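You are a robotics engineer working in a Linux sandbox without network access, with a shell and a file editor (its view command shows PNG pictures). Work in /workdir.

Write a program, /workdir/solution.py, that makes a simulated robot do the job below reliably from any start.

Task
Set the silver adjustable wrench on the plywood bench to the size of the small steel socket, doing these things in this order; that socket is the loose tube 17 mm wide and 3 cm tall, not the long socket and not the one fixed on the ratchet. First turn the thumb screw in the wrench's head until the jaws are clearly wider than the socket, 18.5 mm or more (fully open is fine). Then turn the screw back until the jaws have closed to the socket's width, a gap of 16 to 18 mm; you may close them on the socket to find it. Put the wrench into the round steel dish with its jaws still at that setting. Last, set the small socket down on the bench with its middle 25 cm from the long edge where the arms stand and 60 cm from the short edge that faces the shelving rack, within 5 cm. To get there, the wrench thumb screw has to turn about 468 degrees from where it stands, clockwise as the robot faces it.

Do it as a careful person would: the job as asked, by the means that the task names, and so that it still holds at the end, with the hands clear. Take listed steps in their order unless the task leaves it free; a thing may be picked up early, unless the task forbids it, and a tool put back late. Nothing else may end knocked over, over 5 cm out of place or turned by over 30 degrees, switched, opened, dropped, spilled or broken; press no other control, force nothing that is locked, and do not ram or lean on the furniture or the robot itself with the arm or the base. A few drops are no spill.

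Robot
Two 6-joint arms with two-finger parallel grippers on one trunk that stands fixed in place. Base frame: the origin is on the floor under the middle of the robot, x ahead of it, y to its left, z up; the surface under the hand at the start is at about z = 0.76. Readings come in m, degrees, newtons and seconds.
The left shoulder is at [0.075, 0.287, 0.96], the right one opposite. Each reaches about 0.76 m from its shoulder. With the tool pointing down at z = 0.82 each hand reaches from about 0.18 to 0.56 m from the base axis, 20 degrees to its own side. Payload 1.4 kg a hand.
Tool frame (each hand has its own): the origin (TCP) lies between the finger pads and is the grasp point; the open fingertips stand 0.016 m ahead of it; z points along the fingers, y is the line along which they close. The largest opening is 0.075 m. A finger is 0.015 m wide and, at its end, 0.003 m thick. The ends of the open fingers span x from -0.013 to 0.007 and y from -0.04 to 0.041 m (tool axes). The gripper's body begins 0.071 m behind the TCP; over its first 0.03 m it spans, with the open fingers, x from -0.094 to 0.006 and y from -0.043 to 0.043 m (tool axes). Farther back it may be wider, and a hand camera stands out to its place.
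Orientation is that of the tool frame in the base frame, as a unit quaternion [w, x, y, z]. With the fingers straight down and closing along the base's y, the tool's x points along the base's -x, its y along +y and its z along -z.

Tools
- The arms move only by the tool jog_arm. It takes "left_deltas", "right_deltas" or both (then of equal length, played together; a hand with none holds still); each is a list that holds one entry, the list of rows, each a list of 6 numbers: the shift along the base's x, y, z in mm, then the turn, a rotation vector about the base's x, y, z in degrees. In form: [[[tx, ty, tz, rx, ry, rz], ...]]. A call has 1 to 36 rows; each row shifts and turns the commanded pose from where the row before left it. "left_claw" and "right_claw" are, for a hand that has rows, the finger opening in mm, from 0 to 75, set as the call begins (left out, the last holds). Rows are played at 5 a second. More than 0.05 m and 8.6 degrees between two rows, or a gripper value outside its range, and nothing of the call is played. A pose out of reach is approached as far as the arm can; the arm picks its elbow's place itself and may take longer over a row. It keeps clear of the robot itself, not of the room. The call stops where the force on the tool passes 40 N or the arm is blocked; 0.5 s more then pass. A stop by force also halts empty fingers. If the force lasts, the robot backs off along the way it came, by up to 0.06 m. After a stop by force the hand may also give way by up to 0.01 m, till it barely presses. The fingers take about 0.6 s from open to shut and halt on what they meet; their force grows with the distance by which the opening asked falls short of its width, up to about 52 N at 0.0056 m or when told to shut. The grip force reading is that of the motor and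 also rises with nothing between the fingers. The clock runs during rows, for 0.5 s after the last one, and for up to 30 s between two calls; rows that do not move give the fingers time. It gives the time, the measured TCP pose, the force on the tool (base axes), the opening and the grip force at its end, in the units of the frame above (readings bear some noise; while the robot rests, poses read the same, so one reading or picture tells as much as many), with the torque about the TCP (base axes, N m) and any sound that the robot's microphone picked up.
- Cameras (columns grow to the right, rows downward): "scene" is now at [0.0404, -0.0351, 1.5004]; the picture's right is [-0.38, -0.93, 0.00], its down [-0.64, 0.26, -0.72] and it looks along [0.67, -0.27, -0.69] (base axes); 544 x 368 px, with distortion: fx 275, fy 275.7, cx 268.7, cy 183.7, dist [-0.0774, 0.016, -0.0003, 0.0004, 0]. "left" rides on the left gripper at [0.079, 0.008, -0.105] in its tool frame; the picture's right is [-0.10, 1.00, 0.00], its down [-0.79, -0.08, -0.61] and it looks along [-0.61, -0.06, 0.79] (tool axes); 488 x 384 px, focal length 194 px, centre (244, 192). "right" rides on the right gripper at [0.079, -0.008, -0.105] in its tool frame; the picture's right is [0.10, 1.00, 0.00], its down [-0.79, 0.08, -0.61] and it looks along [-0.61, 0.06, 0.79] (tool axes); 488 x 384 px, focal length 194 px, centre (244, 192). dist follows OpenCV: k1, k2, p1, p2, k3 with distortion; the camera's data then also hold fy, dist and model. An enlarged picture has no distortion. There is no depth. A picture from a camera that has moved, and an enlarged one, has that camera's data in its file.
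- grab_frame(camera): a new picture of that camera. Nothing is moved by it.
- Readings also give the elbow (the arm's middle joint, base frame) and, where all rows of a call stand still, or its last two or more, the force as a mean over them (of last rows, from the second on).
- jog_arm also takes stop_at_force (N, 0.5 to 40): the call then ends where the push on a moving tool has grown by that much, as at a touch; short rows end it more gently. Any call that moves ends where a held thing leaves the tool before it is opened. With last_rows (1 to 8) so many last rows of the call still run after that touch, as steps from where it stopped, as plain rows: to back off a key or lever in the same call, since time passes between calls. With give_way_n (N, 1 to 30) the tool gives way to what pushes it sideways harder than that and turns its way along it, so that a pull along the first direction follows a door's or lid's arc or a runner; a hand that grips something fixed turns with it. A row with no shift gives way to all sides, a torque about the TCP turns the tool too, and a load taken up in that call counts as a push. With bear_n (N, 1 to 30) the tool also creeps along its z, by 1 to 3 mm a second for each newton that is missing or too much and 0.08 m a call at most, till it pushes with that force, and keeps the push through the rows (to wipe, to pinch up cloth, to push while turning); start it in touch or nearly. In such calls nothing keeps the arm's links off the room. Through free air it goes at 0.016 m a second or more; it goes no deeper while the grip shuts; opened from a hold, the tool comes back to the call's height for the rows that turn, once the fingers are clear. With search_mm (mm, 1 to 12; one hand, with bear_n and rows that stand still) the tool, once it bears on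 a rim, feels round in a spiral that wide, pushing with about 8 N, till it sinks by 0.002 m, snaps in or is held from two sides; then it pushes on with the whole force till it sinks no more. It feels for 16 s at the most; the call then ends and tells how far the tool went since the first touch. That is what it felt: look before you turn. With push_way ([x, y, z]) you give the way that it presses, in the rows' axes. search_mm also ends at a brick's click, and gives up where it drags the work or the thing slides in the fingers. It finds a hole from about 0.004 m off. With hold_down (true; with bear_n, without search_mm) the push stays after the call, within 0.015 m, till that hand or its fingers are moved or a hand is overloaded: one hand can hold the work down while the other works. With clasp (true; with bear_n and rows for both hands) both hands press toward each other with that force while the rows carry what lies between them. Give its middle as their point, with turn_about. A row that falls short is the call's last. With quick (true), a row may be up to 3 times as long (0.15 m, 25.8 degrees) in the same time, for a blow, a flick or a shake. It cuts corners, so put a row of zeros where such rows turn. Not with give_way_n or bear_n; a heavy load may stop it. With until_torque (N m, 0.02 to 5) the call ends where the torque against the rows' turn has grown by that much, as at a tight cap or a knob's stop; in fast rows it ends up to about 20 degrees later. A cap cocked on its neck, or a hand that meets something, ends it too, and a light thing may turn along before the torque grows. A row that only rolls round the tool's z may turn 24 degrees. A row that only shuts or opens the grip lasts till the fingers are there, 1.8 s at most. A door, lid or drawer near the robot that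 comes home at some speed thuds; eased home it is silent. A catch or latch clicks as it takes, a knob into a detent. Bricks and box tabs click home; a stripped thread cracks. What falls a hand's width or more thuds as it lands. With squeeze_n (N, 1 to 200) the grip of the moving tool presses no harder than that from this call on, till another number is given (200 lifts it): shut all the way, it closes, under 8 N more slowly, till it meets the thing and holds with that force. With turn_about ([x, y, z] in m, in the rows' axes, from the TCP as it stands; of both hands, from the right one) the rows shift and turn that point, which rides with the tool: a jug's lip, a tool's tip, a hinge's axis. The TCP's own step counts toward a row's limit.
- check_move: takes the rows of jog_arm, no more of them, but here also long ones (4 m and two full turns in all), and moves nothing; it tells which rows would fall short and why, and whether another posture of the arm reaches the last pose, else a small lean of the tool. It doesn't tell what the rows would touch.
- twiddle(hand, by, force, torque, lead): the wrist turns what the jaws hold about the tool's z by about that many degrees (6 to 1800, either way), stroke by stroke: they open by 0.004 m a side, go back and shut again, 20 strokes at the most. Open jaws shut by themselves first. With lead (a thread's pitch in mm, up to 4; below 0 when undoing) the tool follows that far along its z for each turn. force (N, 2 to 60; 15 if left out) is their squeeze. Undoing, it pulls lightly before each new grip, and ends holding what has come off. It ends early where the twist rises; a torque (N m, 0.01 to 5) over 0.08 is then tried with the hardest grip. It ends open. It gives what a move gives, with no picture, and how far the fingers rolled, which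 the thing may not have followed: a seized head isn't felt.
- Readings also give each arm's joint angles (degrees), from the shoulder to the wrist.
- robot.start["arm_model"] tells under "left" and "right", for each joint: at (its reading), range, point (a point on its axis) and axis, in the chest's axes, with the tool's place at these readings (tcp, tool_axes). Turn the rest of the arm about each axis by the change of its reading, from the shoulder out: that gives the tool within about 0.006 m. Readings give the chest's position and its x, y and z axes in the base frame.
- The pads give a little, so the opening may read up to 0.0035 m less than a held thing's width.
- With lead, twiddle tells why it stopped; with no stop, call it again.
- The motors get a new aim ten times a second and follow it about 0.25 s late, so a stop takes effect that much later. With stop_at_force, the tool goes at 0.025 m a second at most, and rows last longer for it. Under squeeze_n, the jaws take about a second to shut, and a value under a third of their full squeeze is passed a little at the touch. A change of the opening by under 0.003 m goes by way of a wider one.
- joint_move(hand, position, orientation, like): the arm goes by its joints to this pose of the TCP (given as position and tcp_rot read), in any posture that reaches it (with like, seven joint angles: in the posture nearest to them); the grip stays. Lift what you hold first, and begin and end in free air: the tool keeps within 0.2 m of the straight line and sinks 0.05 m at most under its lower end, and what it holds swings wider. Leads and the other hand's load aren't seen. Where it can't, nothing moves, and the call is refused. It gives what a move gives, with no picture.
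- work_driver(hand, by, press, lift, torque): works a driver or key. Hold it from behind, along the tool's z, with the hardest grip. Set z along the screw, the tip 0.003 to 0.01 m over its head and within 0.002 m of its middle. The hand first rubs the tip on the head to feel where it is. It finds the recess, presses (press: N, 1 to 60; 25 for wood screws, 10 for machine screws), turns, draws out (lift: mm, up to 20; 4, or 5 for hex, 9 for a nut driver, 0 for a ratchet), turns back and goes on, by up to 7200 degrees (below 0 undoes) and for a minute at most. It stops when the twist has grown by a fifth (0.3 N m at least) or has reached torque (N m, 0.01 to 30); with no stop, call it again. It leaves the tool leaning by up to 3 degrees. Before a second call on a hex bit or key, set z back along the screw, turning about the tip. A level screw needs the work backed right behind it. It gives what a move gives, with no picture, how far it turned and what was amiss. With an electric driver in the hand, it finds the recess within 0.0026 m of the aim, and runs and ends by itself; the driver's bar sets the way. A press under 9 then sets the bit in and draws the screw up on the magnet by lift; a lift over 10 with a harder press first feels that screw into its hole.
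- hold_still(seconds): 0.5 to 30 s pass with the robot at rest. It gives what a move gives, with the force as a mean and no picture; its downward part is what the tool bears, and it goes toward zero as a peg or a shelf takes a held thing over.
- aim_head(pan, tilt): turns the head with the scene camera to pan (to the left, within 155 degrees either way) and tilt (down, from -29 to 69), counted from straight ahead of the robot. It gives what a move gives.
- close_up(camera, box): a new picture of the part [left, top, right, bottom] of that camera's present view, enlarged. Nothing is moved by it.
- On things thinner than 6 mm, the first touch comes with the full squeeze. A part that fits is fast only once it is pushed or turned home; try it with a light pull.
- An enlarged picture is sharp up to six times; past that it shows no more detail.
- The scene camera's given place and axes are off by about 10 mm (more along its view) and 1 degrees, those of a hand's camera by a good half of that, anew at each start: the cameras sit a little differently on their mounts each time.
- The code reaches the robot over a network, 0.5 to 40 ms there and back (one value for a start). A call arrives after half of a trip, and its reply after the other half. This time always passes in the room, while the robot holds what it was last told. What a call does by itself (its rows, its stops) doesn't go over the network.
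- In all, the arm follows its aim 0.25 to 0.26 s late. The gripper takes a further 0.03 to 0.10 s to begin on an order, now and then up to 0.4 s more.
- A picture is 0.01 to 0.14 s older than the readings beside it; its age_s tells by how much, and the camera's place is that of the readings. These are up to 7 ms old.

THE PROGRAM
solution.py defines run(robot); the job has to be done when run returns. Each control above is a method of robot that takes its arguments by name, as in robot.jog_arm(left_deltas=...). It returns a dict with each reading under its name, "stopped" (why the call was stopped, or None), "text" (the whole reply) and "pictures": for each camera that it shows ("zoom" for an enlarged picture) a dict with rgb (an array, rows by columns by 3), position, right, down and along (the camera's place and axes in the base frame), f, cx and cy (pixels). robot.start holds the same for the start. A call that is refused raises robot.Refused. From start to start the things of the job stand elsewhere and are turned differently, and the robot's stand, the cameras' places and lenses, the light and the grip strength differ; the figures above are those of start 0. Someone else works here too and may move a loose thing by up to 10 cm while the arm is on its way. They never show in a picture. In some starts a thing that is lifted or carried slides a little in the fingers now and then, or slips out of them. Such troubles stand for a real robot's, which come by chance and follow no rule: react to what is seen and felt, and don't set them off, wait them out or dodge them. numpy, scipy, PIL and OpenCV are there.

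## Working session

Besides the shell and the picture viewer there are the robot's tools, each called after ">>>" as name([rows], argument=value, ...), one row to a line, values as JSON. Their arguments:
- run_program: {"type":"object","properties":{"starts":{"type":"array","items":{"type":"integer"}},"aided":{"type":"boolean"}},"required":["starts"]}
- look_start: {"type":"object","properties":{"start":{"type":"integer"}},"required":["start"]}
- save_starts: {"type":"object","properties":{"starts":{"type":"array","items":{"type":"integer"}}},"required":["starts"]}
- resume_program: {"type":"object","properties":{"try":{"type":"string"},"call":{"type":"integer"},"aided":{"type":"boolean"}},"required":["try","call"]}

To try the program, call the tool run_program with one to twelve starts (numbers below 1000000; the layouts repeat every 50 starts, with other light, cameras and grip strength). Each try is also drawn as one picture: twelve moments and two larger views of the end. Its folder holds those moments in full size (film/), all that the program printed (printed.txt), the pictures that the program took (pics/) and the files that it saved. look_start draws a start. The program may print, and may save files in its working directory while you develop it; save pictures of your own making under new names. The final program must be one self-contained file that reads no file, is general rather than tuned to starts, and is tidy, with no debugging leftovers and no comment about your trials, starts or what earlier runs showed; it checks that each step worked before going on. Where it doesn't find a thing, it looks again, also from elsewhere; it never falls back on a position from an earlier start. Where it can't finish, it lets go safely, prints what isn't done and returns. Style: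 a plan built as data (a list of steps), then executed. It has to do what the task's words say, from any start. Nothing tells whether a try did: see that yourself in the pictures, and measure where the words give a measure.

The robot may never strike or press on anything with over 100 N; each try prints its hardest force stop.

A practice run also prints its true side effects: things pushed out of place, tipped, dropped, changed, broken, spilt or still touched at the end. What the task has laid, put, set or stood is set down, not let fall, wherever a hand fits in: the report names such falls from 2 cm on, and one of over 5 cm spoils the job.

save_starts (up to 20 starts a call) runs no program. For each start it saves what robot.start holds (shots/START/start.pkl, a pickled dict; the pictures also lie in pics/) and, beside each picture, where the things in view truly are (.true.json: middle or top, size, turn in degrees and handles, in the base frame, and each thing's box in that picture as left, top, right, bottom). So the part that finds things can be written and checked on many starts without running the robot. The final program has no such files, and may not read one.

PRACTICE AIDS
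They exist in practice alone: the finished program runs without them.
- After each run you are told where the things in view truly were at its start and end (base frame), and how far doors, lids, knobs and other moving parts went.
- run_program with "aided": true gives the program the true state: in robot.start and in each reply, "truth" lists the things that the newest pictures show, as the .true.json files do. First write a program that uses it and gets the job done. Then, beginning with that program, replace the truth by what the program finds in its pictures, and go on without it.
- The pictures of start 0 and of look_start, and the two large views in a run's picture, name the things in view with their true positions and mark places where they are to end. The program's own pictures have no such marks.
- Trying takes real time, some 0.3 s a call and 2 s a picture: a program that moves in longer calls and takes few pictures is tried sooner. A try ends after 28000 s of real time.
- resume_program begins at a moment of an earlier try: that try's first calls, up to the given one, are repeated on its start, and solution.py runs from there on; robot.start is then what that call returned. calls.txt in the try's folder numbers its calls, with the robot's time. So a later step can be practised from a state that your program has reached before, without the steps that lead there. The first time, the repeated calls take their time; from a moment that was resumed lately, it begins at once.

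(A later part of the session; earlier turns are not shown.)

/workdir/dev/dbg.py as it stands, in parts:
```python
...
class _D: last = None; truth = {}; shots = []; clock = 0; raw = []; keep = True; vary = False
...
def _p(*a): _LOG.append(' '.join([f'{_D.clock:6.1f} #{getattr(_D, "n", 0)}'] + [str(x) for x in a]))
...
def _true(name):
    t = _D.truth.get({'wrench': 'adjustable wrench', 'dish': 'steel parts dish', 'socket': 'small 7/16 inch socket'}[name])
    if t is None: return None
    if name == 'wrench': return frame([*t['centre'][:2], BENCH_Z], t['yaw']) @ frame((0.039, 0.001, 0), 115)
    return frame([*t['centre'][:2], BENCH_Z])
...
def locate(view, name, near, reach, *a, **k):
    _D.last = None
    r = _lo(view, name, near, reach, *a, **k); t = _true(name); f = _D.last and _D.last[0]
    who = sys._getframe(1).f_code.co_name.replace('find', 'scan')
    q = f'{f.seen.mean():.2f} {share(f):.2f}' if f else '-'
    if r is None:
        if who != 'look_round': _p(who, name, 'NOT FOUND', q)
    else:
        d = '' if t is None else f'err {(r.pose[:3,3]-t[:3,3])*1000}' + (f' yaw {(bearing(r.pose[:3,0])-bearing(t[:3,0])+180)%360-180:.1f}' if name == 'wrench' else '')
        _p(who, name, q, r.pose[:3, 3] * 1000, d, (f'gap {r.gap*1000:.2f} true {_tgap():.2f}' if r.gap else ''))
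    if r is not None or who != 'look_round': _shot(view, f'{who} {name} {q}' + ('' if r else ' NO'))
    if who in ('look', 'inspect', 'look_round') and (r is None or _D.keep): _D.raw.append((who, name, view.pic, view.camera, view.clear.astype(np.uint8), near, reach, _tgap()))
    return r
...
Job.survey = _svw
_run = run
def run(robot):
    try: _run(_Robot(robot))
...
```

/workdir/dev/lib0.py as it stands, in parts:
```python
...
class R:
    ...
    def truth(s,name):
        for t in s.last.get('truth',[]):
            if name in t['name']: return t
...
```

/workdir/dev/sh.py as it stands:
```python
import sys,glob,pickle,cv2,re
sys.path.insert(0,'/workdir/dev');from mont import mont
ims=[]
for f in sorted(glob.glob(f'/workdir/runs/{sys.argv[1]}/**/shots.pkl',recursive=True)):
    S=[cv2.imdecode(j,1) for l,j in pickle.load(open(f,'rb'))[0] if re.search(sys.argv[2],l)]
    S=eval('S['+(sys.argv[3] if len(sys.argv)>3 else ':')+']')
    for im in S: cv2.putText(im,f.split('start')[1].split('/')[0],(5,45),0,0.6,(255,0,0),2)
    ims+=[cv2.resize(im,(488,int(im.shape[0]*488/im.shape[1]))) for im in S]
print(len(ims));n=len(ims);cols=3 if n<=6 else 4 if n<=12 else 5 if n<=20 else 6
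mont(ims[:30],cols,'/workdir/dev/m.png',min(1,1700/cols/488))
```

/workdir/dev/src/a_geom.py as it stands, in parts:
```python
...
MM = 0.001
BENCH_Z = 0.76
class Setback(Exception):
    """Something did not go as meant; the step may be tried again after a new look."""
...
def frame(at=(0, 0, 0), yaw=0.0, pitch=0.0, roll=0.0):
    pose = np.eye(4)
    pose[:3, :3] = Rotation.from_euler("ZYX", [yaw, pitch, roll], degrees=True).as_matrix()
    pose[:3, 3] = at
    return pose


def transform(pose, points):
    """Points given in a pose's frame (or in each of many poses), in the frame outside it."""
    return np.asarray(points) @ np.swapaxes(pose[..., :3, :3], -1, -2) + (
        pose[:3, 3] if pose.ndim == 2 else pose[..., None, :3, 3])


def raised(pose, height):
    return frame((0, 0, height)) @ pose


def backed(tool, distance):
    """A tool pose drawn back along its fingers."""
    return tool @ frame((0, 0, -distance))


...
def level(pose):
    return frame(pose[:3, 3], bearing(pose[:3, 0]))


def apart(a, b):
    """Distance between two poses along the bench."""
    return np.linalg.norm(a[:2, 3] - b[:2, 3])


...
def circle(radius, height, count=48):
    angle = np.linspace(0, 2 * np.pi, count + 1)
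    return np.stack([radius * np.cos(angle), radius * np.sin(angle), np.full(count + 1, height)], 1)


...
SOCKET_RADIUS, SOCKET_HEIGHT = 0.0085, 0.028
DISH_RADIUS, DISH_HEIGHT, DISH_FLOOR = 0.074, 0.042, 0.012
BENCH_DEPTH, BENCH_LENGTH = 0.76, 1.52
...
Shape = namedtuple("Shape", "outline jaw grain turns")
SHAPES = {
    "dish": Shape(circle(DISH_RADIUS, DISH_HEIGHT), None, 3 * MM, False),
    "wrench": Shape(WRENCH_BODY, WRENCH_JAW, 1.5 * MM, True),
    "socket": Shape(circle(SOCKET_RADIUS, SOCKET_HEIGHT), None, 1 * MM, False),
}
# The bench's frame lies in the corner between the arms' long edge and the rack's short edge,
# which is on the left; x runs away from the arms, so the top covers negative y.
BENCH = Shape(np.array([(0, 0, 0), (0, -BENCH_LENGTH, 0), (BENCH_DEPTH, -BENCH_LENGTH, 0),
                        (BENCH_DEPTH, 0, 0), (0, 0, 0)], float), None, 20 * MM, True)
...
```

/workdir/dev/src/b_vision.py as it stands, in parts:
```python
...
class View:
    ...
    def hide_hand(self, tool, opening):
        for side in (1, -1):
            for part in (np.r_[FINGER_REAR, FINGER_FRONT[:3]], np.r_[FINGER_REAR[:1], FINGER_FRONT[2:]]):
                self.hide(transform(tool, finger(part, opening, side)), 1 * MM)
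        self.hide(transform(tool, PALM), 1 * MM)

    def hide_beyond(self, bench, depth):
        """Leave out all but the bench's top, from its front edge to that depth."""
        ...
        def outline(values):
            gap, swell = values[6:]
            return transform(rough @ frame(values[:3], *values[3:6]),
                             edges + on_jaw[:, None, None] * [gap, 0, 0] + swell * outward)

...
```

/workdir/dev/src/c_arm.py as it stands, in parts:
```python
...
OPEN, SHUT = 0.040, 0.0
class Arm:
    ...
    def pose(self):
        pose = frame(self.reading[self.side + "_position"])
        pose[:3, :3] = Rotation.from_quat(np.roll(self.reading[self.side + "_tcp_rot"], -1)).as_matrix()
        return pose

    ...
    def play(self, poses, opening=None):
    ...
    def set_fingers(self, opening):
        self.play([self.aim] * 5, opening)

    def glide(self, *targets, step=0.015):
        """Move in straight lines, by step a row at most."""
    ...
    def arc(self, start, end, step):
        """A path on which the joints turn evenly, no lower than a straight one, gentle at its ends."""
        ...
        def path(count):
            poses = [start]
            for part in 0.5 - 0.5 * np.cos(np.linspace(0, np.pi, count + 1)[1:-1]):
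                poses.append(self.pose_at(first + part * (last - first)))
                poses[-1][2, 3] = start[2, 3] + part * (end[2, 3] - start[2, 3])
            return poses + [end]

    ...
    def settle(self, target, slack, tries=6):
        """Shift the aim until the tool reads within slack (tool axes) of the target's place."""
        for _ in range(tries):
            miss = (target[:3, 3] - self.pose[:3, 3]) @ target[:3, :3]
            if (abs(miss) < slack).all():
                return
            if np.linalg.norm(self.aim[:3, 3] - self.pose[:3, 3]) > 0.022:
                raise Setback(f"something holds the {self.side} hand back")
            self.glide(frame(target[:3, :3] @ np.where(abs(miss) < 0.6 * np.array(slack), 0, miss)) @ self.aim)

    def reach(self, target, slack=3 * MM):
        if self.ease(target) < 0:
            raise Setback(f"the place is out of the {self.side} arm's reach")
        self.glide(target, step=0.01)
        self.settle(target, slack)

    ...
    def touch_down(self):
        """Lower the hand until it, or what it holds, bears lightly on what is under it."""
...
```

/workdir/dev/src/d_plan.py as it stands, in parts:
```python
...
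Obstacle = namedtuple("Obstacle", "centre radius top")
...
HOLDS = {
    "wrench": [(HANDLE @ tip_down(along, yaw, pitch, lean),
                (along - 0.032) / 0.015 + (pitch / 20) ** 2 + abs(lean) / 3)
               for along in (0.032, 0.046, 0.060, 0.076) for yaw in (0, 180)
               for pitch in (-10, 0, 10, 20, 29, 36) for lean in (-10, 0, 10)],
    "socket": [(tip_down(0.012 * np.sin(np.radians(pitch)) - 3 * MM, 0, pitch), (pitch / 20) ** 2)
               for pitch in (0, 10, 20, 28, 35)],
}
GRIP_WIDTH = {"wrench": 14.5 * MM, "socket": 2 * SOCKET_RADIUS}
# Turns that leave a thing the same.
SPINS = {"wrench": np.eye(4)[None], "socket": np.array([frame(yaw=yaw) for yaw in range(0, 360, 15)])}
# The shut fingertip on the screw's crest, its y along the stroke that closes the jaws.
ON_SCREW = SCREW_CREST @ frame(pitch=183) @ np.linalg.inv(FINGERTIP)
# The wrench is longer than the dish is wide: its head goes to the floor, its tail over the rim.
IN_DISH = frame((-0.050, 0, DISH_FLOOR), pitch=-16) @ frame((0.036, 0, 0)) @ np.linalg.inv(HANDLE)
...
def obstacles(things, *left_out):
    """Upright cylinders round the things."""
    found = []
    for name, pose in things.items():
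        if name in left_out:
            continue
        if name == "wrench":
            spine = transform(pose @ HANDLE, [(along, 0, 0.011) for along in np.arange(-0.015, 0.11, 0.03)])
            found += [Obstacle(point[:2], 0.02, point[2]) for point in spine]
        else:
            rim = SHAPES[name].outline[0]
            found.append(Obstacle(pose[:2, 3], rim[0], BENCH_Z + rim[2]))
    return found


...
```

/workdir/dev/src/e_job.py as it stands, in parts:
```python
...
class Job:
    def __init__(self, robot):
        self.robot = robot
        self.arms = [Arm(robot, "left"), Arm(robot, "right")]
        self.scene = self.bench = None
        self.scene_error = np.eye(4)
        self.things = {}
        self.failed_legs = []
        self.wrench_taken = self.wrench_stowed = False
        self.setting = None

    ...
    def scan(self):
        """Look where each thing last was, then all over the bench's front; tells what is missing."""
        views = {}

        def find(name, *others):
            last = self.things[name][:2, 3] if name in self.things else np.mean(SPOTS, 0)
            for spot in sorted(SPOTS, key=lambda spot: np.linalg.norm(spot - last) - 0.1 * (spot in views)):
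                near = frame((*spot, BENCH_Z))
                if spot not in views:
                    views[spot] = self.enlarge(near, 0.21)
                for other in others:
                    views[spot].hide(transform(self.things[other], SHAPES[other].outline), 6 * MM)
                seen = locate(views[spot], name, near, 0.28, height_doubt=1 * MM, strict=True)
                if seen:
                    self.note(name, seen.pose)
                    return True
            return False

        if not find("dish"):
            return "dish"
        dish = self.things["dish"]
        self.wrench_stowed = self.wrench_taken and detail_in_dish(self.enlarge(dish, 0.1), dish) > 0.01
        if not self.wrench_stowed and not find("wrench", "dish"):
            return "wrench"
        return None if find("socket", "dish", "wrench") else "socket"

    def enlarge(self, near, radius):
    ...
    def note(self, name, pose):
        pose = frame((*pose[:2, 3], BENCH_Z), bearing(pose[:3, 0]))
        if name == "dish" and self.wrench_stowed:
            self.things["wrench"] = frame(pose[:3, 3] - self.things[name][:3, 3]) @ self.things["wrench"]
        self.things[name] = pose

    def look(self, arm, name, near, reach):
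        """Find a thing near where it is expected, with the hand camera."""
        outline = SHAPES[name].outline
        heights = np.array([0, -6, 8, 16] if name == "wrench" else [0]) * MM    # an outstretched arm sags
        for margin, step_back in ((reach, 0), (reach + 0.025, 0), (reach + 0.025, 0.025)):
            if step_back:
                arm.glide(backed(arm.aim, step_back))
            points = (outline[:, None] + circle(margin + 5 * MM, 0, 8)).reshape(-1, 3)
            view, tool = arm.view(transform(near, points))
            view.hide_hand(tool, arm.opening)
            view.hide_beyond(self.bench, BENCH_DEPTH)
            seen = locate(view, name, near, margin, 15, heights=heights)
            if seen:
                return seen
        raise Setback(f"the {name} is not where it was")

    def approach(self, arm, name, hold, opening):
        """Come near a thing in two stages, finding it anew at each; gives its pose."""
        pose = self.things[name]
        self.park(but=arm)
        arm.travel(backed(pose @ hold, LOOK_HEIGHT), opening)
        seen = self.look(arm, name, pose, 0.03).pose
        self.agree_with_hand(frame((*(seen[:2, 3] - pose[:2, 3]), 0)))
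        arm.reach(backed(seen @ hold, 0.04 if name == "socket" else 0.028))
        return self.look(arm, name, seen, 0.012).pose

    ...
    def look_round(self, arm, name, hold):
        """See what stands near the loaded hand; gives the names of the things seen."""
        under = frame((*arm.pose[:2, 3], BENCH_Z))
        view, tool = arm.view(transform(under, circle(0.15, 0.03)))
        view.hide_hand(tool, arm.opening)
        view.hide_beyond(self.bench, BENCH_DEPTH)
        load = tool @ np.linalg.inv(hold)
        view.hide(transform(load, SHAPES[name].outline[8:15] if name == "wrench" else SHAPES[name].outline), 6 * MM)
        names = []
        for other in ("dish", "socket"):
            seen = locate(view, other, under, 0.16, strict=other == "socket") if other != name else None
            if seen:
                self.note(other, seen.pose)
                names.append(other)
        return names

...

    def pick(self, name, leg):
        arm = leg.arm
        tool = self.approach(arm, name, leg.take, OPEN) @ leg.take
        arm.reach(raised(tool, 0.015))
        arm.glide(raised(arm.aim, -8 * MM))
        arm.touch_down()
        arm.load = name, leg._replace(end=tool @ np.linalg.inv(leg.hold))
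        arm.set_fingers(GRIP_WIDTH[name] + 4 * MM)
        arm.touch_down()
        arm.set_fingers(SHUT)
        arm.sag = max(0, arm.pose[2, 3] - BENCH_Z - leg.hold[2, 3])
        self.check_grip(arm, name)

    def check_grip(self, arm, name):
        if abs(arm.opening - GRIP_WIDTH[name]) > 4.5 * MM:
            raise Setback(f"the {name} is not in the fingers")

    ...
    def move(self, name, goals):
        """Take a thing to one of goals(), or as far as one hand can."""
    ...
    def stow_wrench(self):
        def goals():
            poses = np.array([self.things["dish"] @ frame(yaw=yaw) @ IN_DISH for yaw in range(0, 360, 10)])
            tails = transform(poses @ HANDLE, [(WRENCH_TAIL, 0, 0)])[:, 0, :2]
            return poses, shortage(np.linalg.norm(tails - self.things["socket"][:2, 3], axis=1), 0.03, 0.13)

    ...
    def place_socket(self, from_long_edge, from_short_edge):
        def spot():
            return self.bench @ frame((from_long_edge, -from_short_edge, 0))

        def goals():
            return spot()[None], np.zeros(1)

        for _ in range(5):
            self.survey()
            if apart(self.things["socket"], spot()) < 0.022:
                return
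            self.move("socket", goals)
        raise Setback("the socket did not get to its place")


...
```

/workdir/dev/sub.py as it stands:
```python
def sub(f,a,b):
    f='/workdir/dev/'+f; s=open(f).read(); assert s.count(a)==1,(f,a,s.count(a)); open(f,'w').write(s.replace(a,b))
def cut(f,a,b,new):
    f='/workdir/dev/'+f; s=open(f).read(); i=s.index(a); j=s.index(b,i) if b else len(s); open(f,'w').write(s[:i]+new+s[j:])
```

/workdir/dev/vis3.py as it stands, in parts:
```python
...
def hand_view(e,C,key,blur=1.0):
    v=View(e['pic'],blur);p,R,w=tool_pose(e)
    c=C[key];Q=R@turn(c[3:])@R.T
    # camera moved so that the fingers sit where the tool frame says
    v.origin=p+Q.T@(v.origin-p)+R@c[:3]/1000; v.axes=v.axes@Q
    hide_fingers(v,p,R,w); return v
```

```bash
cd /workdir/dev; cp -r src src_019; cat > /tmp/e.py <<'E'
import sys; sys.path.insert(0,'/workdir/dev')
from sub import sub,cut
# settle: hanging below the aim is no obstacle
sub('src/c_arm.py','''            if np.linalg.norm(self.aim[:3, 3] - self.pose[:3, 3]) > 0.022:
''','''            behind = self.aim[:3, 3] - self.pose[:3, 3]
            if np.linalg.norm(np.minimum(behind, [1, 1, 0])) > 0.022:    # hanging below the aim is just sag
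''')
# fallen socket
sub('src/a_geom.py','''DISH_RADIUS, DISH_HEIGHT,''','''SOCKET_LYING = MM * np.array([(-14, -7.5, 11), (14, -7.5, 11), (14, 7.5, 11), (-14, 7.5, 11), (-14, -7.5, 11)])
DISH_RADIUS, DISH_HEIGHT,''')
sub('src/a_geom.py','''1 * MM, False),
}
''','''1 * MM, False),
    "fallen socket": Shape(SOCKET_LYING, None, 1 * MM, True),
}
SOCKETS = ("socket", "fallen socket")
''')
sub('src/d_plan.py','''               for pitch in (0, 10, 20, 28, 35)],
}
GRIP_WIDTH = {"wrench": 14.5 * MM, "socket": 2 * SOCKET_RADIUS}
# Turns that leave a thing the same.
SPINS = {"wrench": np.eye(4)[None], "socket": np.array([frame(yaw=yaw) for yaw in range(0, 360, 15)])}
''','''               for pitch in (0, 10, 20, 28, 35)],
}
HOLDS["fallen socket"] = HOLDS["socket"]
GRIP_WIDTH = {"wrench": 14.5 * MM, "socket": 2 * SOCKET_RADIUS, "fallen socket": 2 * SOCKET_RADIUS}
# Turns that leave a thing the same.
SPINS = {name: np.array([frame(yaw=yaw) for yaw in range(0, 360, step)])
         for name, step in (("wrench", 360), ("socket", 15), ("fallen socket", 180))}
''')
sub('src/d_plan.py','''found.append(Obstacle(pose[:2, 3], rim[0], BENCH_Z + rim[2]))''','''found.append(Obstacle(pose[:2, 3], np.hypot(*rim[:2]), BENCH_Z + rim[2]))''')
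sub('src/e_job.py','''        self.things = {}
''','''        self.things = {}
        self.socket = "socket"
''')
sub('src/e_job.py','''        return None if find("socket", "dish", "wrench") else "socket"
''','''        return None if any(find(name, "dish", "wrench") for name in SOCKETS) else "socket"
''')
sub('src/e_job.py','''        self.things[name] = pose

''','''        if name in SOCKETS:
            self.things.pop(self.socket, None)
            self.socket = name
        self.things[name] = pose

''')
cut('src/e_job.py','''    def look(self, arm, name, near, reach):''','''    def approach(''','''    def hand_view(self, arm, points):
        """A close-up by the hand camera that holds these points, without the hand and the floor."""
        view, tool = arm.view(points)
        view.hide_hand(tool, arm.opening)
        view.hide_beyond(self.bench, BENCH_DEPTH)
        return view

    def glance(self, arm, name, near, reach, **options):
        """Find a thing near where it is expected, with the hand camera; None if it isn't there."""
        points = (SHAPES[name].outline[:, None] + circle(reach + 5 * MM, 0, 8)).reshape(-1, 3)
        return locate(self.hand_view(arm, transform(near, points)), name, near, reach, 15, **options)

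    def look(self, arm, name, near, reach):
        """The thing's pose; if a glance doesn't show it, look wider and from farther back."""
        heights = np.array([0, -6, 8, 16] if name == "wrench" else [0]) * MM    # an outstretched arm sags
        for margin, step_back in ((reach, 0), (reach + 0.025, 0), (reach + 0.025, 0.025)):
            if step_back:
                arm.glide(backed(arm.aim, step_back))
            seen = self.glance(arm, name, near, margin, heights=heights)
            if seen:
                return seen.pose
        raise Setback(f"the {name} is not where it was")

''')
sub('src/e_job.py','''seen = self.look(arm, name, pose, 0.03).pose''','''seen = self.look(arm, name, pose, 0.03)''')
sub('src/e_job.py','''0.04 if name == "socket" else 0.028))
        return self.look(arm, name, seen, 0.012).pose''','''0.028 if name == "wrench" else 0.04))
        return self.look(arm, name, seen, 0.012)''')
sub('src/e_job.py','''        view, tool = arm.view(transform(under, circle(0.15, 0.03)))
        view.hide_hand(tool, arm.opening)
        view.hide_beyond(self.bench, BENCH_DEPTH)
        load = tool @ np.linalg.inv(hold)
''','''        view = self.hand_view(arm, transform(under, circle(0.15, 0.03)))
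        load = arm.pose @ np.linalg.inv(hold)
''')
sub('src/e_job.py','''for other in ("dish", "socket"):
            seen = locate(view, other, under, 0.16, strict=other == "socket") if other != name else None''','''for other in ("dish", self.socket):
            seen = locate(view, other, under, 0.16, strict=other != "dish") if other != name else None''')
cut('src/e_job.py','''    def pick(self, name, leg):''','''        arm.load = name,''','''    def straddle(self, arm, name, hold):
        """Stand the open fingers on the bench, one on each side of the thing.

        The bench's height, once felt, makes a small thing's distance from the camera sure.
        """
        tool = self.approach(arm, name, hold, OPEN) @ hold
        for _ in range(4):
            arm.reach(raised(tool, 0.015))
            arm.glide(raised(arm.aim, -8 * MM))
            arm.touch_down()
            between = level(arm.pose @ np.linalg.inv(hold))
            seen = name in SOCKETS and self.glance(arm, name, between, 0.02, height_doubt=1 * MM)
            if not seen or apart(seen.pose, between) < 5 * MM:
                return tool
            tool = frame((*(seen.pose - between)[:2, 3], arm.pose[2, 3] - tool[2, 3])) @ tool
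            arm.glide(raised(arm.aim, 0.03))
        raise Setback(f"the fingers do not get round the {name}")

    def pick(self, name, leg):
        arm = leg.arm
        tool = self.straddle(arm, name, leg.take)
''')
sub('src/e_job.py','''tails - self.things["socket"][:2, 3]''','''tails - self.things[self.socket][:2, 3]''')
sub('src/e_job.py','''            return spot()[None], np.zeros(1)
''','''            yaws = range(0, 180, 15) if SHAPES[self.socket].turns else [0]
            return np.array([spot() @ frame(yaw=yaw) for yaw in yaws]), np.zeros(len(yaws))
''')
sub('src/e_job.py','''            if apart(self.things["socket"], spot()) < 0.022:
                return
            self.move("socket", goals)''','''            if apart(self.things[self.socket], spot()) < 0.022:
                return
            self.move(self.socket, goals)''')
sub('dbg.py',"""'socket': 'small 7/16 inch socket'}[name]""","""'socket': 'small 7/16 inch socket', 'fallen socket': 'small 7/16 inch socket'}[name]""")
sub('dbg.py',""".replace('find', 'scan')""",""".replace('find', 'scan').replace('glance', sys._getframe(2).f_code.co_name)""")
sub('dbg.py',"""    if who in ('look', 'inspect', 'look_round') and""","""    if (who in ('look', 'inspect', 'look_round', 'straddle') or name == 'fallen socket') and""")
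sub('dbg.py',"""_run = run
""","""_ps = Job.place_socket
def _psw(s, a, b):
    _ps(s, a, b); t = _D.truth.get('plywood bench top'); k = _true('socket')
    if t and k is not None:
        B = frame(t['top'], t['yaw'] + 90) @ frame((-0.23, 0.76, 0))
        _p('placed judged', (np.linalg.inv(s.bench) @ s.things[s.socket])[:2, 3] * 1000 - [250, -600], 'true', (np.linalg.inv(B) @ k)[:2, 3] * 1000 - [250, -600])
PLAN = [q._replace(action=_psw) if q.action is _ps else q for q in PLAN]
#EXP
_run = run
""")
E
python3 /tmp/e.py
cat > exp_drop.py <<'E'
# experiment: let the socket slip out in mid-carry once
_ca = Job.carry
def _caw(s, name, leg):
    if name == DROP and not getattr(_D, 'dropped', 0):
        _D.dropped = 1; arm = leg.arm
        start = arm.aim; path = arm.arc(raised(start, 0.055), raised(leg.end @ leg.hold, 0.055), 0.025)
        arm.glide(path[0]); k = int(len(path) * _rng.uniform(0.3, 0.6))
        arm.play(path[:k]); arm.play(path[k:k + 3], 0.03); arm.set_fingers(SHUT); _p('DROPPED'); s.check_grip(arm, name)
    _ca(s, name, leg)
Job.carry = _caw
DROP = 'socket'
PLAN = PLAN[:2] + PLAN[5:]
E
cat > build.sh <<'E'
#!/bin/bash
cd /workdir
cat dev/src/[a-y]_*.py > solution.py
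[ "$1" = final ] || sed "/^#EXP/r dev/exp_$1.py" dev/dbg.py >> solution.py
python3 -m py_compile solution.py && wc -l solution.py
E
./build.sh drop
```

```text
1276 solution.py
```

>>> run_program(starts=[55,51,57,62,73,84], aided=true)

```text
start 55: the program ran to its end; ended at 197 s after 210 calls; force stops 0; side effects: small 7/16 inch socket was let fall 2 cm into its place; picture: runs/021_start55/film.png
truly, at the start (base frame, m): adjustable wrench middle [0.622, 0.029, 0.765], turned -72.0 degrees; steel parts dish middle [0.451, -0.19, 0.781], turned -45.0 degrees; small 7/16 inch socket middle [0.51, -0.021, 0.774], turned -61.0 degrees; plywood bench top top [0.55, 0.06, 0.76], turned -90.0 degrees
truly, at the end (base frame, m): adjustable wrench middle [0.622, 0.029, 0.765], turned -72.0 degrees; steel parts dish middle [0.451, -0.19, 0.781], turned -45.0 degrees; small 7/16 inch socket middle [0.501, 0.051, 0.769], turned -132.0 degrees; plywood bench top top [0.55, 0.06, 0.76], turned -90.0 degrees
truly, parts that move: wrench thumb screw turns from 0 (shut) to 2276 (open) degrees: 1657.1 at the start, 1657.1 to 1657.1 on the way, 1657.1 at the end; wrench sliding jaw slides from 0 (shut) to 22 (open) mm: 15.7 at the start, 15.7 to 15.7 on the way, 15.7 at the end; hose connector release collar slides from 0 (shut) to 4 (open) mm: -0 at the start, -0 to -0 on the way, -0 at the end
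26 Setback while trying to set the socket down at its place: the place is out of the left arm's reach
58 Setback while trying to set the socket down at its place: the socket is not in the fingers
79 Setback while trying to set the socket down at its place: the fallen socket is not where it was
98 Setback while trying to set the socket down at its place: the fallen socket is not where it was
119 Setback while trying to set the socket down at its place: the fallen socket is not where it was
139 Setback while trying to set the socket down at its place: the fallen socket is not where it was
161 Setback while trying to set the socket down at its place: the fallen socket is not where it was
188 Setback while trying to set the socket down at its place: the fallen socket is not in the fingers
197 Not done: set the socket down at its place; take the hands away

start 51: the program ran to its end; ended at 231 s after 268 calls; force stops 0; side effects: none; picture: runs/021_start51/film.png
truly, at the start (base frame, m): adjustable wrench middle [0.425, 0.044, 0.765], turned -17.0 degrees; steel parts dish middle [0.593, -0.191, 0.781], turned 61.0 degrees; small 7/16 inch socket middle [0.546, -0.075, 0.774], turned 24.0 degrees; plywood bench top top [0.559, 0.078, 0.76], turned -45.0 degrees
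truly, at the end (base frame, m): adjustable wrench middle [0.425, 0.044, 0.765], turned -17.0 degrees; steel parts dish middle [0.593, -0.191, 0.781], turned 61.0 degrees; small 7/16 inch socket middle [0.45, -0.106, 0.769], turned -83.0 degrees; plywood bench top top [0.559, 0.078, 0.76], turned -45.0 degrees; short 5/8 inch socket middle [0.484, 0.636, 0.802], turned -45.0 degrees; deep 9/16 inch socket middle [0.53, 0.603, 0.792], turned -33.0 degrees; ratchet wrench middle [0.49, 0.706, 0.771], turned 85.0 degrees
truly, parts that move: wrench thumb screw turns from 0 (shut) to 2276 (open) degrees: 1657.1 at the start, 1657.1 to 1657.1 on the way, 1657.1 at the end; wrench sliding jaw slides from 0 (shut) to 22 (open) mm: 15.7 at the start, 15.7 to 15.7 on the way, 15.7 at the end; ratchet square drive turns from 0 (shut) to 360 (open) degrees: -0 at the start, -0 to -0 on the way, -0 at the end
40 Setback while trying to set the socket down at its place: the socket is not in the fingers
70 Setback while trying to set the socket down at its place: the fallen socket is not where it was
104 Setback while trying to set the socket down at its place: the fallen socket is not where it was
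144 Setback while trying to set the socket down at its place: the fallen socket is not where it was
164 Setback while trying to set the socket down at its place: the fallen socket is not where it was
185 Setback while trying to set the socket down at its place: the fallen socket is not where it was
204 Setback while trying to set the socket down at its place: the fallen socket is not where it was
225 Setback while trying to set the socket down at its place: the fallen socket is not where it was
231 Not done: set the socket down at its place; take the hands away

start 57: the program ran to its end; ended at 271 s after 335 calls; force stops 0; side effects: none; picture: runs/021_start57/film.png
truly, at the start (base frame, m): adjustable wrench middle [0.475, 0.031, 0.765], turned -98.0 degrees; steel parts dish middle [0.438, -0.16, 0.781], turned -157.0 degrees; small 7/16 inch socket middle [0.312, -0.021, 0.774], turned -128.0 degrees; plywood bench top top [0.5, 0.06, 0.76], turned -90.0 degrees; wrench sliding jaw middle [0.479, -0.027, 0.766], slid to 0.0157 (shut 0.0, open 0.022)
truly, at the end (base frame, m): adjustable wrench middle [0.475, 0.031, 0.765], turned -98.0 degrees; steel parts dish middle [0.438, -0.16, 0.781], turned -157.0 degrees; small 7/16 inch socket middle [0.503, 0.22, 0.769], turned -50.0 degrees; plywood bench top top [0.5, 0.06, 0.76], turned -90.0 degrees
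truly, parts that move: wrench sliding jaw slides from 0 (shut) to 22 (open) mm: 15.7 at the start, 15.7 to 15.7 on the way, 15.7 at the end; wrench thumb screw turns from 0 (shut) to 2276 (open) degrees: 1657.1 at the start, 1657.1 to 1657.1 on the way, 1657.1 at the end; blue bleed cock turns from 0 (shut) to 90 (open) degrees: 0 at the start, 0 to 0 on the way, 0 at the end
52 Setback while trying to set the socket down at its place: the socket is not in the fingers
76 Setback while trying to set the socket down at its place: something holds the left hand back
153 Setback while trying to set the socket down at its place: the socket was not found
178 Setback while trying to set the socket down at its place: the fallen socket is not where it was
193 Setback while trying to set the socket down at its place: the fallen socket is not where it was
220 Setback while trying to set the socket down at its place: the socket was not found
241 Setback while trying to set the socket down at its place: the fallen socket is not where it was
268 Setback while trying to set the socket down at its place: the socket was not found
268 Not done: set the socket down at its place; take the hands away

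start 62: the program ran to its end; ended at 252 s after 350 calls; force stops 0; side effects: small 7/16 inch socket was let fall 3 cm into its place; picture: runs/021_start62/film.png
truly, at the start (base frame, m): adjustable wrench middle [0.441, 0.134, 0.765], turned -103.0 degrees; steel parts dish middle [0.409, -0.121, 0.781], turned 92.0 degrees; small 7/16 inch socket middle [0.353, 0.033, 0.774], turned -130.0 degrees; plywood bench top top [0.5, 0.06, 0.76], turned -90.0 degrees; wrench sliding jaw middle [0.439, 0.076, 0.766], slid to 0.0157 (shut 0.0, open 0.022)
truly, at the end (base frame, m): wrench thumb screw middle [0.433, 0.096, 0.765], turned to 1722.9 degrees (shut 0.0, open 2276.0); adjustable wrench middle [0.441, 0.134, 0.765], turned -103.0 degrees; steel parts dish middle [0.409, -0.121, 0.781], turned 92.0 degrees; small 7/16 inch socket middle [0.441, 0.106, 0.778], turned 38.0 degrees; plywood bench top top [0.5, 0.06, 0.76], turned -90.0 degrees
truly, parts that move: wrench sliding jaw slides from 0 (shut) to 22 (open) mm: 15.7 at the start, 15.7 to 16.3 on the way, 16.3 at the end; wrench thumb screw turns from 0 (shut) to 2276 (open) degrees: 1657.1 at the start, 1657.1 to 1722.9 on the way, 1722.9 at the end
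45 Setback while trying to set the socket down at its place: the socket is not in the fingers
75 Setback while trying to set the socket down at its place: the socket was not found
111 Setback while trying to set the socket down at its place: the socket was not found
146 Setback while trying to set the socket down at its place: the socket was not found
179 Setback while trying to set the socket down at its place: the socket was not found
179 Setback while trying to set the socket down at its place: neither arm has a way to move the fallen socket
219 Setback while trying to set the socket down at its place: the socket was not found
249 Setback while trying to set the socket down at its place: the socket was not found
249 Not done: set the socket down at its place; take the hands away

start 73: the program ran to its end; ended at 98 s after 96 calls; force stops 0; side effects: none; picture: runs/021_start73/film.png
truly, at the start (base frame, m): wrench thumb screw middle [0.29, 0.014, 0.765], turned to 1657.1 degrees (shut 0.0, open 2276.0); adjustable wrench middle [0.294, 0.052, 0.765], turned -97.0 degrees; steel parts dish middle [0.502, -0.151, 0.781], turned -39.0 degrees; small 7/16 inch socket middle [0.346, -0.099, 0.774], turned 109.0 degrees; plywood bench top top [0.5, -0.04, 0.76], turned -90.0 degrees; wrench sliding jaw middle [0.299, -0.006, 0.766], slid to 0.0157 (shut 0.0, open 0.022)
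truly, at the end (base frame, m): wrench thumb screw middle [0.29, 0.014, 0.765], turned to 1657.1 degrees (shut 0.0, open 2276.0); adjustable wrench middle [0.294, 0.052, 0.765], turned -97.0 degrees; steel parts dish middle [0.502, -0.151, 0.781], turned -39.0 degrees; small 7/16 inch socket middle [0.522, 0.118, 0.769], turned 150.0 degrees; plywood bench top top [0.5, -0.04, 0.76], turned -90.0 degrees
truly, parts that move: wrench thumb screw turns from 0 (shut) to 2276 (open) degrees: 1657.1 at the start, 1657.1 to 1657.1 on the way, 1657.1 at the end; wrench sliding jaw slides from 0 (shut) to 22 (open) mm: 15.7 at the start, 15.7 to 15.7 on the way, 15.7 at the end; pipe repair clamp sprung half turns from 0 (shut) to 60 (open) degrees: 16.4 at the start, 16.4 to 16.4 on the way, 16.4 at the end
41 Setback while trying to set the socket down at its place: the socket is not in the fingers
96 Done.

start 84: the program ran to its end; ended at 125 s after 135 calls; force stops 0; side effects: none; picture: runs/021_start84/film.png
truly, at the start (base frame, m): wrench thumb screw middle [0.307, 0.014, 0.765], turned to 1657.1 degrees (shut 0.0, open 2276.0); adjustable wrench middle [0.338, 0.038, 0.765], turned -143.0 degrees; steel parts dish middle [0.446, -0.204, 0.781], turned -47.0 degrees; small 7/16 inch socket middle [0.257, -0.076, 0.774], turned -107.0 degrees; plywood bench top top [0.45, 0.01, 0.76], turned -90.0 degrees; wrench sliding jaw middle [0.299, -0.006, 0.766], slid to 0.0157 (shut 0.0, open 0.022)
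truly, at the end (base frame, m): wrench thumb screw middle [0.307, 0.014, 0.765], turned to 1657.1 degrees (shut 0.0, open 2276.0); adjustable wrench middle [0.338, 0.038, 0.765], turned -143.0 degrees; steel parts dish middle [0.446, -0.204, 0.781], turned -47.0 degrees; small 7/16 inch socket middle [0.458, 0.159, 0.769], turned 90.0 degrees; plywood bench top top [0.45, 0.01, 0.76], turned -90.0 degrees
truly, parts that move: wrench thumb screw turns from 0 (shut) to 2276 (open) degrees: 1657.1 at the start, 1657.1 to 1657.1 on the way, 1657.1 at the end; wrench sliding jaw slides from 0 (shut) to 22 (open) mm: 15.7 at the start, 15.7 to 15.7 on the way, 15.7 at the end; ratchet square drive turns from 0 (shut) to 360 (open) degrees: -0 at the start, -0 to -0 on the way, -0 at the end
49 Setback while trying to set the socket down at its place: the socket is not in the fingers
73 Setback while trying to set the socket down at its place: the fallen socket is not in the fingers
123 Done.
```

```bash
cd /workdir; python3 dev/sh.py '021_start[57][1573]' '^look fallen' '0:12:2'
```

```text
19
```

View /workdir/dev/m.png

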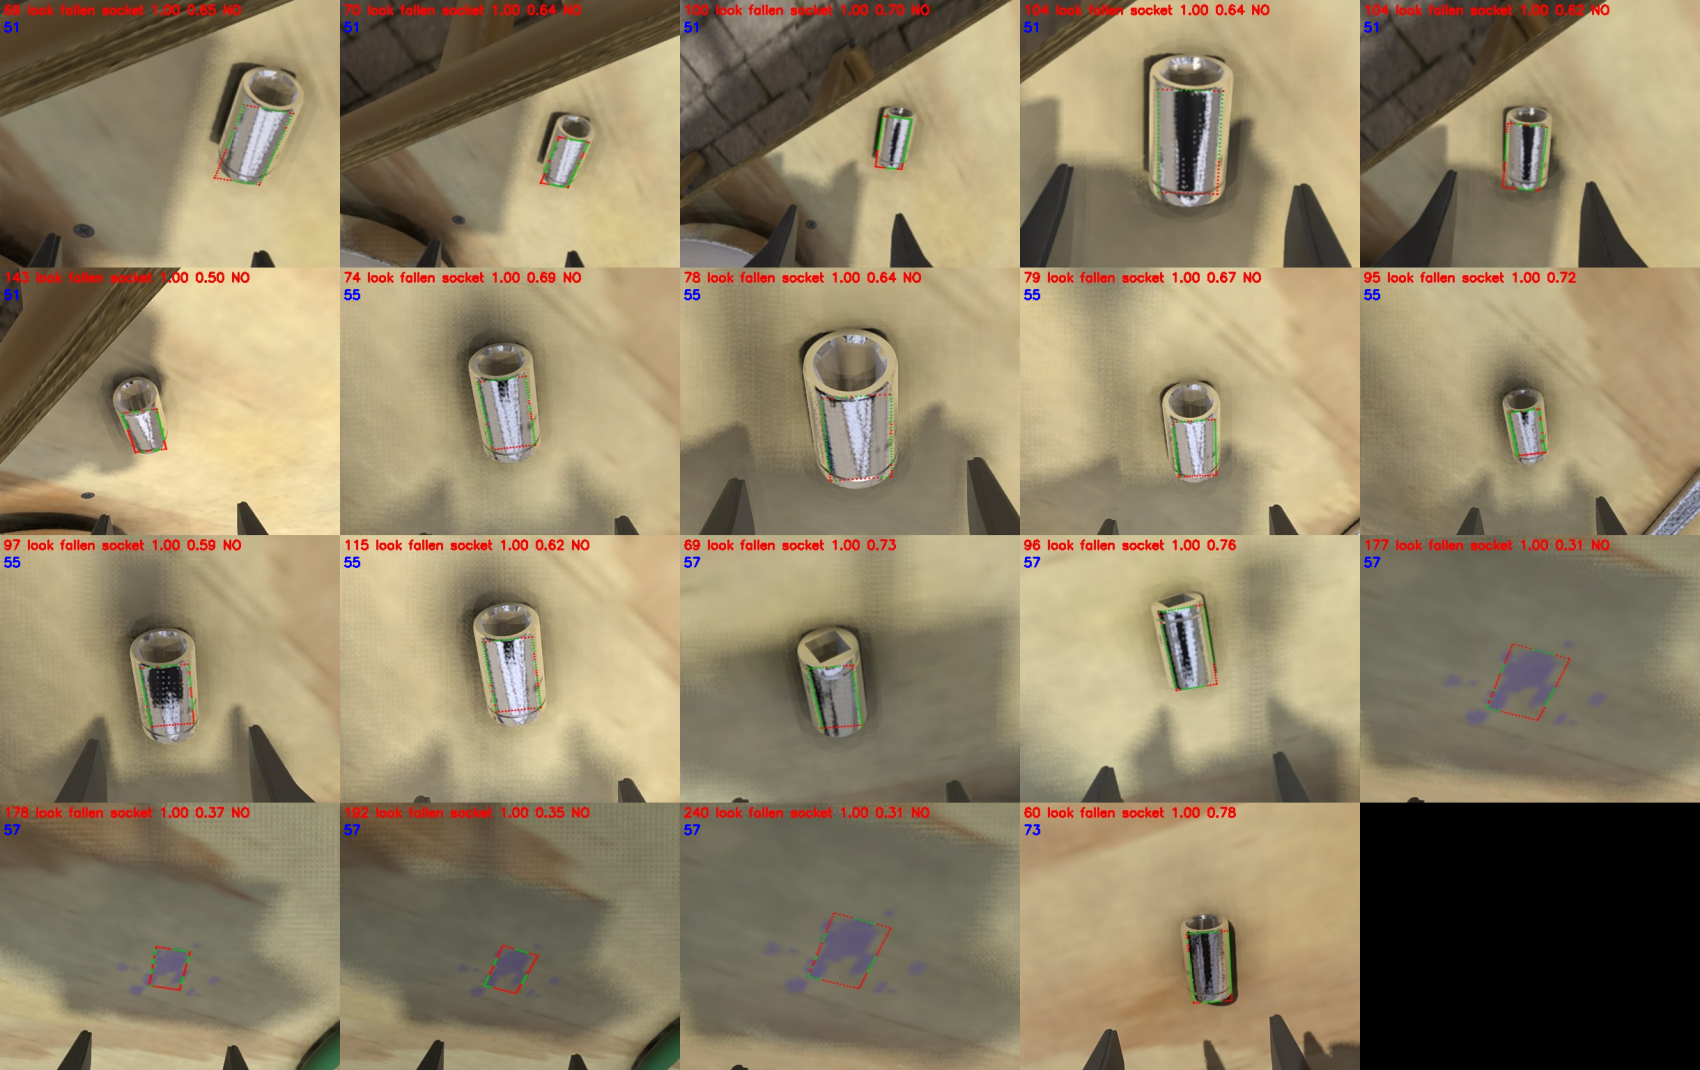

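```bash
cd /workdir; for s in 55 84 57; do echo == $s; grep -v "NOT FOUND\|scan dish\|scan wrench\|detail\|fingers left\|fingers right" runs/021_start$s/log.txt | awk -v s=$s '(s==55 && ($1>161|| ($1>26 && $1<58))) || (s==84 && $1>49 && $1<110) || (s==57 && $1>52 && $1<153)' | cut -c1-200 | head -32; done
```

```text
== 55
  33.8 #22 scan socket 1.00 1.00 [519.4 -47.3 760. ] err [  9.4 -26.3  -0. ] 
  33.8 #22 leg socket left [513.8 -45.8 776.9] p28 y-15 -> [560.9 193.2 776.9] p28 y-1 last 
  41.3 #24 look socket 1.00 0.98 [522.2 -45.  763.1] err [ 12.2 -24.    3.1] 
  43.3 #27 look socket 1.00 0.98 [519.4 -40.6 763.9] err [  9.4 -19.6   3.9] 
  47.5 #32 touch 21.9>32.2 17.9>28.4 13.9>28.2 [-1.3, 0.4, 2.8]
  49.3 #34 fingers to 0.021 0.021 at [514.6 -42.5 787.8] aim [ -1.7   6.4 -13.9]
  50.0 #35 touch 13.9>27.8 9.9>27.4 [0.1, -1.0, 5.8]
  51.8 #36 fingers to 0.0 0.0144 at [514.8 -44.4 787.3] aim [ -1.9   8.3 -17.4]
  51.8 #36 leg socket left [516.4 -45.  776.9] p28 y-0 -> [563.7 195.5 776.9] p28 y-1 last 
  57.6 #40 fingers to 0.0 0.0001 at [552.   79.  819.4] aim [ 2.5 -0.7  9. ]
  57.6 #40 DROPPED
  57.6 #40 PRINT Setback while trying to set the socket down at its place: the socket is not in the fingers
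 168.0 #192 scan fallen socket 1.00 0.90 [516.6  26.  759.9] err [ 15.6 -25.   -0.1] 
 168.0 #192 leg fallen socket left [513.   29.9 777.1] p20 y-47 -> [565.  196.6 777.1] p20 y-1 last 
 177.2 #195 look fallen socket 1.00 0.71 [514.9  22.8 753. ] err [ 13.9 -28.2  -7. ] 
 179.5 #199 look fallen socket 1.00 0.72 [519.8  19.6 749.6] err [ 18.8 -31.4 -10.4] 
 183.8 #204 touch 6.8>24.0 2.8>23.5 [-7.0, 3.5, 6.9]
 185.6 #206 fingers to 0.021 0.0214 at [517.6  22.7 783.7] aim [ -0.3  -1.1 -20.9]
 186.3 #207 touch 2.8>23.7 -1.2>23.5 [1.5, -0.4, 9.7]
 188.1 #208 fingers to 0.0 0.0 at [518.7  21.  783.6] aim [ -1.4   0.6 -24.8]
 188.1 #208 PRINT Setback while trying to set the socket down at its place: the fallen socket is not in the fingers
 196.6 #210 PRINT Not done: set the socket down at its place; take the hands away
 196.6 #210 end {'adjustable wrench': {'centre': [0.622, 0.029, 0.765], 'tilt': 1, 'foot_top_z': [0.757, 0.772]}, 'steel parts dish': {'centre': [0.451, -0.19, 0.781], 'tilt': 0, 'foot_top_z': [0.76, 
== 84
  55.0 #59 scan fallen socket 1.00 0.83 [342.6  98.6 759.9] err [ -8.4 -23.4  -0.1] 
  55.0 #59 leg fallen socket left [339.5 102.9 777.1] p20 y-53 -> [453.3 150.4 777.1] p20 y-0 last 
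  63.4 #62 look fallen socket 1.00 0.76 [360.   92.7 752.6] err [  9.  -29.3  -7.4] 
  65.0 #65 look fallen socket 1.00 0.74 [364.6  87.6 751.8] err [ 13.6 -34.4  -8.2] 
  68.7 #69 touch 12.8>23.4 8.8>23.0 [-2.7, 3.4, 14.7]
  70.5 #71 fingers to 0.021 0.0211 at [366.6  96.  783. ] aim [-10.3  -0.2 -14.2]
  71.2 #72 touch 8.8>23.0 4.8>22.6 [-4.3, 5.4, 18.8]
  73.0 #73 fingers to 0.0 0.0 at [367.4  95.  782.6] aim [-11.1   0.8 -17.8]
  73.0 #73 PRINT Setback while trying to set the socket down at its place: the fallen socket is not in the fingers
  80.6 #90 scan fallen socket 1.00 0.90 [352.7  96.7 759.9] err [  8.7 -28.3  -0.1] 
  80.6 #90 leg fallen socket left [350.9 100.3 776. ] p0 y-64 -> [472.1 144.5 776. ] p0 y-0 last 
  89.5 #92 look fallen socket 1.00 0.81 [341.5 109.  760.2] err [ -2.5 -16.    0.2] 
  91.7 #95 look fallen socket 1.00 0.78 [344.  107.1 757.9] err [ -0.  -17.9  -2.1] 
  96.0 #100 touch 20.3>23.6 16.3>18.8 12.3>18.3 8.3>17.8 [-0.5, 0.0, 7.0]
  98.2 #102 fingers to 0.021 0.0214 at [338.4 109.4 777.7] aim [ 2.5  3.  -9.4]
  98.9 #103 touch 8.3>17.7 4.3>17.3 [-1.6, 0.1, 10.1]
 100.6 #104 fingers to 0.0 0.0164 at [338.6 109.1 777.4] aim [  2.3   3.3 -13.1]
 100.6 #104 leg fallen socket left [339.7 112.6 776. ] p0 y-64 -> [460.9 156.8 776. ] p0 y-0 last 
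== 57
  58.1 #66 scan fallen socket 1.00 0.91 [367.7   0.4 760. ] err [-1.3  5.4 -0. ] 
  58.1 #66 leg fallen socket left [367.7   5.7 777.1] p20 y-90 -> [507.5 228.8 777.1] p20 y1 last 
  68.7 #68 look fallen socket 1.00 0.73 [362.7 -12.5 746.9] err [ -6.3  -7.5 -13.1] 
  71.8 #72 look fallen socket 1.00 0.73 [365.4 -18.9 739.5] err [ -3.6 -13.9 -20.5] 
  76.1 #77 PRINT Setback while trying to set the socket down at its place: something holds the left hand back
  85.6 #94 scan fallen socket 1.00 0.88 [362.5 -12.4 759.9] err [-6.5 -7.4 -0.1] 
  85.6 #94 leg fallen socket left [362.8  -8.4 776. ] p0 y-94 -> [504.9 213.2 776. ] p0 y46 last 
  95.8 #96 look fallen socket 1.00 0.76 [364.8   0.7 758. ] err [-4.2  5.7 -2. ] 
  98.0 #99 look fallen socket 1.00 0.72 [365.5  -4.6 743.5] err [ -3.5   0.4 -16.5] 
 101.6 #103 touch -0.5>16.7 -4.5>16.5 [-0.5, 1.7, 7.7]
 103.4 #105 fingers to 0.021 0.0209 at [361.   -0.5 775.7] aim [  1.2  -0.1 -20.2]
 104.1 #106 touch -4.5>15.7 -8.5>15.5 [-1.1, -1.0, 9.0]
 105.8 #107 fingers to 0.0 0.0163 at [359.2   0.3 775.3] aim [  3.   -0.9 -23.8]
 105.8 #107 leg fallen socket left [365.    4.7 776. ] p0 y-94 -> [507.2 226.3 776. ] p0 y46 last 
 121.0 #118 touch 25.4>32.4 21.4>29.3 17.4>25.2 13.4>20.4 9.4>17.3 5.4>17.2 [-2.0, -0.7, 3.1]
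 122.8 #119 fingers to 0.04 0.0401 at [511.1 224.3 777.3] aim [ -5.2   3.3 -11.9]
```

```bash
cd /workdir; grep -h "straddle" runs/021*/log.txt | cut -c1-150;  python3 dev/sh.py '021_*' '^straddle' '0:3'
```

```text
  29.2 #27 straddle socket NOT FOUND 1.00 0.60
  47.5 #33 straddle socket NOT FOUND 1.00 0.58
 183.8 #205 straddle fallen socket NOT FOUND 1.00 0.53
  28.5 #24 straddle socket 1.00 0.83 [310.2 -17.2 760.3] err [-1.8  3.8  0.3] 
  34.1 #32 straddle socket 1.00 0.73 [308.  -16.5 760.8] err [-4.   4.5  0.8] 
  41.2 #42 straddle socket NOT FOUND 1.00 0.67
 101.6 #104 straddle fallen socket NOT FOUND 1.00 0.59
  28.8 #24 straddle socket 1.00 0.85 [351.1  29.5 761.7] err [-1.9 -3.5  1.7] 
  34.7 #32 straddle socket 1.00 0.92 [349.5  28.1 761.8] err [-3.5 -4.9  1.8] 
  29.9 #24 straddle socket 1.00 0.88 [343.6 -97.9 760.9] err [-2.4  1.1  0.9] 
  66.8 #61 straddle fallen socket NOT FOUND 1.00 0.59
  29.1 #24 straddle socket 1.00 0.88 [240.6 -93.5 767.3] err [-16.4 -17.5   7.3] 
  37.0 #35 straddle socket 1.00 0.85 [239.6 -94.8 767.5] err [-17.4 -18.8   7.5] 
  68.7 #70 straddle fallen socket NOT FOUND 1.00 0.42
  96.0 #101 straddle fallen socket NOT FOUND 1.00 0.44
13
```

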